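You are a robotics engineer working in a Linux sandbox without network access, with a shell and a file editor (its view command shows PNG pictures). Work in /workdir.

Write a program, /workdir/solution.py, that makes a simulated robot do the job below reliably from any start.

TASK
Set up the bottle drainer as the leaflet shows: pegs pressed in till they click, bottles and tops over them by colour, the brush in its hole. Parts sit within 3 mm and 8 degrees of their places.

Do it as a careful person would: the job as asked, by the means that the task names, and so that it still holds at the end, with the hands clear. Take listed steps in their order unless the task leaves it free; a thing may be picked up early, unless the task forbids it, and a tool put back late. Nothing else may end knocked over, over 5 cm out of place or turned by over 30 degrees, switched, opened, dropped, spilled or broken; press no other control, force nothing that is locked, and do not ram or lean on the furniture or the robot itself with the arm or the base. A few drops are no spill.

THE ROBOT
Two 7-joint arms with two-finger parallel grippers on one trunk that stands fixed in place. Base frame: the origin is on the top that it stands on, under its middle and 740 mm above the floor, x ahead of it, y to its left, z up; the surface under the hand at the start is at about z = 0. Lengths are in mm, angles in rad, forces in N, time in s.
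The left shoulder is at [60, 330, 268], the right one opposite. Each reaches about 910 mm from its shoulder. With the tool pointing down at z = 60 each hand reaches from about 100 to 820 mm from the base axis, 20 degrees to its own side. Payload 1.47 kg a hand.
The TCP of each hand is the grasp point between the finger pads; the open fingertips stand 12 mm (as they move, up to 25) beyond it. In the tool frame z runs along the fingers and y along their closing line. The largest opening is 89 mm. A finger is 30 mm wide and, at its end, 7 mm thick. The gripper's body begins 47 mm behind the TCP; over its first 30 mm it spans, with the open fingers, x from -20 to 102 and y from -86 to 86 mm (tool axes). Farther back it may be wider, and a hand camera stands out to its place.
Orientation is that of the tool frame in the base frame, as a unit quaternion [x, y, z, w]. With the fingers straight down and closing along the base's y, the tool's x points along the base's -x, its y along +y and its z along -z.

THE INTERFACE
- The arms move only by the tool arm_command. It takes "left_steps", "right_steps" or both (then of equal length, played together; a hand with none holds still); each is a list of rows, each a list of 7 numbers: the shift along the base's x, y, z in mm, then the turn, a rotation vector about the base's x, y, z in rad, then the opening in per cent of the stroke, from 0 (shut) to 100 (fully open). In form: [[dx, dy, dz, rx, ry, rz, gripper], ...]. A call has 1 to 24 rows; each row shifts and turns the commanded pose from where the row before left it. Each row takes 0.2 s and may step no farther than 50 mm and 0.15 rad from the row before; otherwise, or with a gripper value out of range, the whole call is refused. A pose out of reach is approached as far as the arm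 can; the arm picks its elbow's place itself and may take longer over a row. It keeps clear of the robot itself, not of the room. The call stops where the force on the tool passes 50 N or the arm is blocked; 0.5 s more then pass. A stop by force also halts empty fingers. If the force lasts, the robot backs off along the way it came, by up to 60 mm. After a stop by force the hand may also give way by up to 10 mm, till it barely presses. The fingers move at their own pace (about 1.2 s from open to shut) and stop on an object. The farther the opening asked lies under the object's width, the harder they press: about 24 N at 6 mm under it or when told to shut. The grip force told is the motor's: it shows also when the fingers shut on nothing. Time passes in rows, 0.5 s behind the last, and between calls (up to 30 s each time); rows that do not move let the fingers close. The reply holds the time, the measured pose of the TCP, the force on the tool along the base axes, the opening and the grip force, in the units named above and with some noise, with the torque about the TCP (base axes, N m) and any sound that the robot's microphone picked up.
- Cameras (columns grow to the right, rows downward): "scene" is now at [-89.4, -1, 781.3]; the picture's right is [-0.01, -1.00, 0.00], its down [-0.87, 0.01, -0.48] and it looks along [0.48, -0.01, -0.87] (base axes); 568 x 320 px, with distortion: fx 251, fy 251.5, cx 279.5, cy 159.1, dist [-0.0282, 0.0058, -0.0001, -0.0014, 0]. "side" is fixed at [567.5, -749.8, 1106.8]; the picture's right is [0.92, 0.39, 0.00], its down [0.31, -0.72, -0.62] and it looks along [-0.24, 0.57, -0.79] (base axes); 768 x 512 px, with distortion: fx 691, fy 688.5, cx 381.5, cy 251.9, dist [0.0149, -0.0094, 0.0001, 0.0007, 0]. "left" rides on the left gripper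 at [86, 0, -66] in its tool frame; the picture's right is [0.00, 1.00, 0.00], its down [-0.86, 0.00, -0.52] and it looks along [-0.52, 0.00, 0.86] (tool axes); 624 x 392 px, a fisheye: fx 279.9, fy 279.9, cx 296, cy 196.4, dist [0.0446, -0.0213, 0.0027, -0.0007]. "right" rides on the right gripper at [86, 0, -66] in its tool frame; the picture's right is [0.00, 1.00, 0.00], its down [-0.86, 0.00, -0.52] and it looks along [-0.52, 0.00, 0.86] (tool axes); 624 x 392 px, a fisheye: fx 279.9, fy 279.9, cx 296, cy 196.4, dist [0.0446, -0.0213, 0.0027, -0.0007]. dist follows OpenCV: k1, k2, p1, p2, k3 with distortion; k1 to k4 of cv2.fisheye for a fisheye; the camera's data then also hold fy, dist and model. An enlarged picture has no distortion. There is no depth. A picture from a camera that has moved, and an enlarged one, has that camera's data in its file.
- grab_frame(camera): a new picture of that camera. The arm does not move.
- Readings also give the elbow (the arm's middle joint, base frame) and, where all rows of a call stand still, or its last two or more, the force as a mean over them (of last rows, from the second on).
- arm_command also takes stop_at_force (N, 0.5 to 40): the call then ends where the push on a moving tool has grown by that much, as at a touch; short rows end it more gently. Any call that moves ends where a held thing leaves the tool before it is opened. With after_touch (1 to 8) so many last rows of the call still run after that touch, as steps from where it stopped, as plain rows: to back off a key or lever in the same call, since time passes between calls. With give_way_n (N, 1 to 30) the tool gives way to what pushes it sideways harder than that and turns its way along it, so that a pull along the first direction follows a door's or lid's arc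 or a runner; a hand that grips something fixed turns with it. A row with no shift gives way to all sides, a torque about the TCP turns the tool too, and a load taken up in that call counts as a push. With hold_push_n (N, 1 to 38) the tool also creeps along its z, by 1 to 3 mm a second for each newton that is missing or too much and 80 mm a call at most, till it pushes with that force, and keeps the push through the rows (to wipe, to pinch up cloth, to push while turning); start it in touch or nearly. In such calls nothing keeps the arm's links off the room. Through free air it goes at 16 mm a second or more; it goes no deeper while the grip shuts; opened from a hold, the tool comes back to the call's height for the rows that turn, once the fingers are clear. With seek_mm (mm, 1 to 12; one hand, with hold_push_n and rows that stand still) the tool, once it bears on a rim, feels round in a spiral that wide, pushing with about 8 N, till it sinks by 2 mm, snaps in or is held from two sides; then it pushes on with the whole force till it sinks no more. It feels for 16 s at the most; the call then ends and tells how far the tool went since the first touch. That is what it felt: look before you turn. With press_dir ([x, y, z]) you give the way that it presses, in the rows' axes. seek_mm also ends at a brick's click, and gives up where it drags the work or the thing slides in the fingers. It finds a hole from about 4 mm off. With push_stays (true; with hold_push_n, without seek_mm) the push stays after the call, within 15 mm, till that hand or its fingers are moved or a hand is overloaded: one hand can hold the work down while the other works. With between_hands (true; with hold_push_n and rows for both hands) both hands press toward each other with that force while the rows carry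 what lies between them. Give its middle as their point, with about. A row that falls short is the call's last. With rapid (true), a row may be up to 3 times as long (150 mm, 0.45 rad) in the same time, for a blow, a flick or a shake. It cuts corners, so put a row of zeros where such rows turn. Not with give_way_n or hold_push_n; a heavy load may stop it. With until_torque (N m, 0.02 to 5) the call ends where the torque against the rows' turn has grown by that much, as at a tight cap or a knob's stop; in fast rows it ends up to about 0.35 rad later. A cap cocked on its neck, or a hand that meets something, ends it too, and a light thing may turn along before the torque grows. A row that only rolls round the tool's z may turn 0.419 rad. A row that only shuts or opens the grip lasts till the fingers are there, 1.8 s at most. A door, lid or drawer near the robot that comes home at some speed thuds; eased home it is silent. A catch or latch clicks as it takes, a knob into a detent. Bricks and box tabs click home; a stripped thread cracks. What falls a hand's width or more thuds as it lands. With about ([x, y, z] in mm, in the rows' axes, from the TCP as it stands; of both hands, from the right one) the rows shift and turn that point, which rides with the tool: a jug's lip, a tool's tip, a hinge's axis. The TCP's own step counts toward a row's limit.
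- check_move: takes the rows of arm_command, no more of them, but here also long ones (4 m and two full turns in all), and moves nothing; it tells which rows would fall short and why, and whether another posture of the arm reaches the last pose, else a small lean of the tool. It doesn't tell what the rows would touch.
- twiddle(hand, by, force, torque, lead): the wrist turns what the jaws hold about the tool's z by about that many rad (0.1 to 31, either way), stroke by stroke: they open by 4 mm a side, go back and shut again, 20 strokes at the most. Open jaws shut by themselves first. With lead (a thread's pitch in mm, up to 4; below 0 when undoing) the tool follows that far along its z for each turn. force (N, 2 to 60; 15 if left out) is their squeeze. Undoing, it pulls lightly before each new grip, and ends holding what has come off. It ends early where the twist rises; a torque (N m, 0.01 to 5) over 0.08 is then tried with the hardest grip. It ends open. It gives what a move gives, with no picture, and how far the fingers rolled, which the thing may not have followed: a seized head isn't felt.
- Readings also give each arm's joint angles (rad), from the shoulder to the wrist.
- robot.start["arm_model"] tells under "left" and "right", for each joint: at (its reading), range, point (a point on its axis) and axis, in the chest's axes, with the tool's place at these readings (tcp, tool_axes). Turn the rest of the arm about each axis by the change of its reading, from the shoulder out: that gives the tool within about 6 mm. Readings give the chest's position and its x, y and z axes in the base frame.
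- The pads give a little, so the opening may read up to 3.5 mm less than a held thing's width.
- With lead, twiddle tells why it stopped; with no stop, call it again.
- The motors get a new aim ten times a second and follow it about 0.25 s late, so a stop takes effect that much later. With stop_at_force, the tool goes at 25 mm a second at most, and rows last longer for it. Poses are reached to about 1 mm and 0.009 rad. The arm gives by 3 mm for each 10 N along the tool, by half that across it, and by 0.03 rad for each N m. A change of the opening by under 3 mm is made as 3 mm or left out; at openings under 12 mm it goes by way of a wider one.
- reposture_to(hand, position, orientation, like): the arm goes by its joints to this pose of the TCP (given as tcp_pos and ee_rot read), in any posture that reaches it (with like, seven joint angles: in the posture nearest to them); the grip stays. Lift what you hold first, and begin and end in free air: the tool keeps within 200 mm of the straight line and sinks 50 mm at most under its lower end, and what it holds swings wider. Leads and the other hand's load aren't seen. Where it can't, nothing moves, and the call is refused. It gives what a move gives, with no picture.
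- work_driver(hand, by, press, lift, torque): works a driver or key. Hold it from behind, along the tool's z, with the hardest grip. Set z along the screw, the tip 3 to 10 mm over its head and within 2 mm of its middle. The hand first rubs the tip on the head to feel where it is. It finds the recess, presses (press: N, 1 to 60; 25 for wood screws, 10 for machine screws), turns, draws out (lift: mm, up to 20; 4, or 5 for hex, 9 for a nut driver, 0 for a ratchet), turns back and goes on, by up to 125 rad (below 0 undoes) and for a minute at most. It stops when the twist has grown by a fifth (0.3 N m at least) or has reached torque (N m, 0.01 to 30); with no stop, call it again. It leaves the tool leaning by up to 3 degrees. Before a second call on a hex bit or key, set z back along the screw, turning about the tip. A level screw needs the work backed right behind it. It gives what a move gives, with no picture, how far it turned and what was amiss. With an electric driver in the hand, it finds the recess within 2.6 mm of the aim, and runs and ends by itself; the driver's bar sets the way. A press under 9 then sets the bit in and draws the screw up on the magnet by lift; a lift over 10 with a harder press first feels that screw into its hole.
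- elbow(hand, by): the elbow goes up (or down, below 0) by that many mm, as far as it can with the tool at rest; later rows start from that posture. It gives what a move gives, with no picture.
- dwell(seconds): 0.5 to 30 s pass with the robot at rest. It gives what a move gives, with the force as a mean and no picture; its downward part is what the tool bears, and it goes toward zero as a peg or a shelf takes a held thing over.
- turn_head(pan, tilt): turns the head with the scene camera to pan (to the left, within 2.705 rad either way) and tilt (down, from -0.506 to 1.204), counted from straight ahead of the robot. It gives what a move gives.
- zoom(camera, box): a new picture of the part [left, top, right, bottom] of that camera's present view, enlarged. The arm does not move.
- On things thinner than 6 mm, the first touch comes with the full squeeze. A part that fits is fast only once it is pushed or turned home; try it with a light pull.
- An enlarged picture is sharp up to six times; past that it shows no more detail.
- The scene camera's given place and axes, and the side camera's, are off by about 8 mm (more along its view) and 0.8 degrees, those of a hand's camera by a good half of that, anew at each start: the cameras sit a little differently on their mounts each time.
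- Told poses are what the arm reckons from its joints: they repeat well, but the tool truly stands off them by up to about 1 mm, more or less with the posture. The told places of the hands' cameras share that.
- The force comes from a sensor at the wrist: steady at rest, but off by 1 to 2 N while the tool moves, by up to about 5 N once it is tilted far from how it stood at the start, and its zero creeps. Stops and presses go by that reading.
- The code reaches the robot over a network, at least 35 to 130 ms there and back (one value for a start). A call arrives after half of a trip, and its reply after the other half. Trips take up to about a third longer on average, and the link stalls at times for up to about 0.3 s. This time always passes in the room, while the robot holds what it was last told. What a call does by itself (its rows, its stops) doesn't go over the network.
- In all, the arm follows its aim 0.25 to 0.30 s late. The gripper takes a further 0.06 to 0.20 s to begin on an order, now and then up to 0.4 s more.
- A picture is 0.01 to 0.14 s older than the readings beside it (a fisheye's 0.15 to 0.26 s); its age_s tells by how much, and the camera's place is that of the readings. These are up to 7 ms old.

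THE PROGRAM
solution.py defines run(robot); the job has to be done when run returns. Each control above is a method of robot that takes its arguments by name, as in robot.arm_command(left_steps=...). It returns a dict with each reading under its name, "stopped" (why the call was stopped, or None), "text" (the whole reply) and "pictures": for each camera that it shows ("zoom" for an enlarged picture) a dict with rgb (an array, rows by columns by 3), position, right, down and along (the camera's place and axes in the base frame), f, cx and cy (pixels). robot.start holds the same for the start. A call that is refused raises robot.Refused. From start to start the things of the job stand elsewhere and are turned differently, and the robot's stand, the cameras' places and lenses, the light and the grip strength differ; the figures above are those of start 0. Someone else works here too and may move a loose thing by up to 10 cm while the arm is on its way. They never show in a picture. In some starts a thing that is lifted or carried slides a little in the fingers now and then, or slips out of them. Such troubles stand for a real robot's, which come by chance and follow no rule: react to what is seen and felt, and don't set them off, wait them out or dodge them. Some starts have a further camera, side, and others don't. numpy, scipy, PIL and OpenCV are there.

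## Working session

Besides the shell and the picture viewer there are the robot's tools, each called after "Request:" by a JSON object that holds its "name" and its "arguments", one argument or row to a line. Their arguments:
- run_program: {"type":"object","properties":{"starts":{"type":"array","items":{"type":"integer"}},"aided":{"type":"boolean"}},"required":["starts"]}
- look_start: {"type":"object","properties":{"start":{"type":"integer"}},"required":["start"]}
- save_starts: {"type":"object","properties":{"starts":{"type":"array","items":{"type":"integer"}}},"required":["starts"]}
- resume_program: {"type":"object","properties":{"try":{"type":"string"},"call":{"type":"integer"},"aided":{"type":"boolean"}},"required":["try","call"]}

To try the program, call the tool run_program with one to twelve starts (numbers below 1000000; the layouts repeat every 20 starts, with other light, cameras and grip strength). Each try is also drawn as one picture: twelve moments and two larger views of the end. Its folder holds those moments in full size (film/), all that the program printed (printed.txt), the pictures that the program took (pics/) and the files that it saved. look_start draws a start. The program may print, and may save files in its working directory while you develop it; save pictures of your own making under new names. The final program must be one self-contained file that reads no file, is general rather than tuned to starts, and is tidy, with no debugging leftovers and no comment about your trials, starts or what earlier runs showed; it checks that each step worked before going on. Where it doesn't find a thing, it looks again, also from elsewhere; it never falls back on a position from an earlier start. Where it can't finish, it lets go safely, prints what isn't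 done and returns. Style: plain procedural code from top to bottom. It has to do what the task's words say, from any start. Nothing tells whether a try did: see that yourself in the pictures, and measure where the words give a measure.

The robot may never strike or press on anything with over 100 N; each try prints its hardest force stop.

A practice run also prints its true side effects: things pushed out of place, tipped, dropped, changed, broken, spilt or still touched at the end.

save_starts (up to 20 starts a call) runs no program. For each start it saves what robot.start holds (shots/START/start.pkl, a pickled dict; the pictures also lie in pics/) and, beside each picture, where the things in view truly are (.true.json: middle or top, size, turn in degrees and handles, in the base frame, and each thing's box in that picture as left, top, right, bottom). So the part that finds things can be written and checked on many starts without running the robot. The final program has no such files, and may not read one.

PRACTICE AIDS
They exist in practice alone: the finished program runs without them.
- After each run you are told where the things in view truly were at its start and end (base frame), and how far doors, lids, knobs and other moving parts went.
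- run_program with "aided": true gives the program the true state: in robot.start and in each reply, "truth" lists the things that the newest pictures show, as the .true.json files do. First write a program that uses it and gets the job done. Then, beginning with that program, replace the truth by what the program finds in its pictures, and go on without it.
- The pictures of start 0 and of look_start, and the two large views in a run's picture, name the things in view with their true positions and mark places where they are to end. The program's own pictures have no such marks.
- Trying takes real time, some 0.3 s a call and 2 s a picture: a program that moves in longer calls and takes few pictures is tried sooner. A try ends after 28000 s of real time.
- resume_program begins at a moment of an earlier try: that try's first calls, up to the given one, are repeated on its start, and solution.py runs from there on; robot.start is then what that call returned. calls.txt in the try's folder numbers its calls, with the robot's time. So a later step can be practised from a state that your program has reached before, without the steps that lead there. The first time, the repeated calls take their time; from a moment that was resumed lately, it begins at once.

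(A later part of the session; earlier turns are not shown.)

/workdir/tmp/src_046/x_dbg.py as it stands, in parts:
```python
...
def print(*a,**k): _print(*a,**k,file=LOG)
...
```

View /workdir/tmp/m.png

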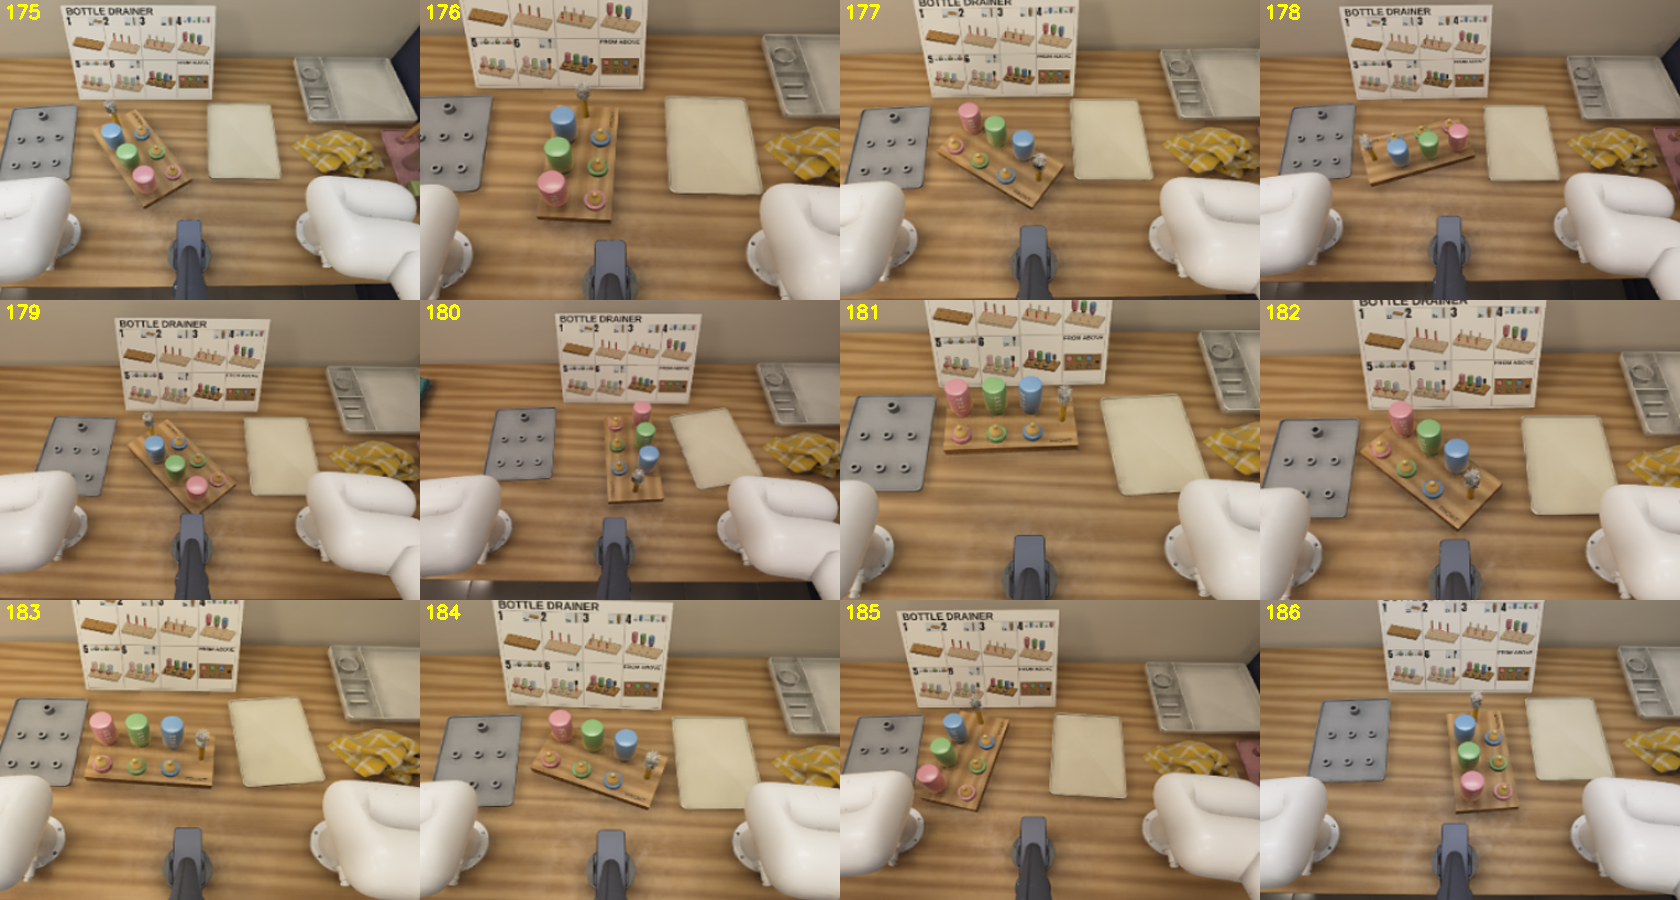

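```bash
cd /workdir && md5sum solution.py tmp/solution_046.py && python3 -c "import ast;ast.parse(open('solution.py').read());print('parses')" && wc -l solution.py && grep -nE "open\(|truth|pickle|imwrite|\.save\(|np\.load" solution.py | head
```

```text
0fc4abbfcddcc2836273cb968a0654cc  solution.py
0fc4abbfcddcc2836273cb968a0654cc  tmp/solution_046.py
parses
1937 solution.py
```

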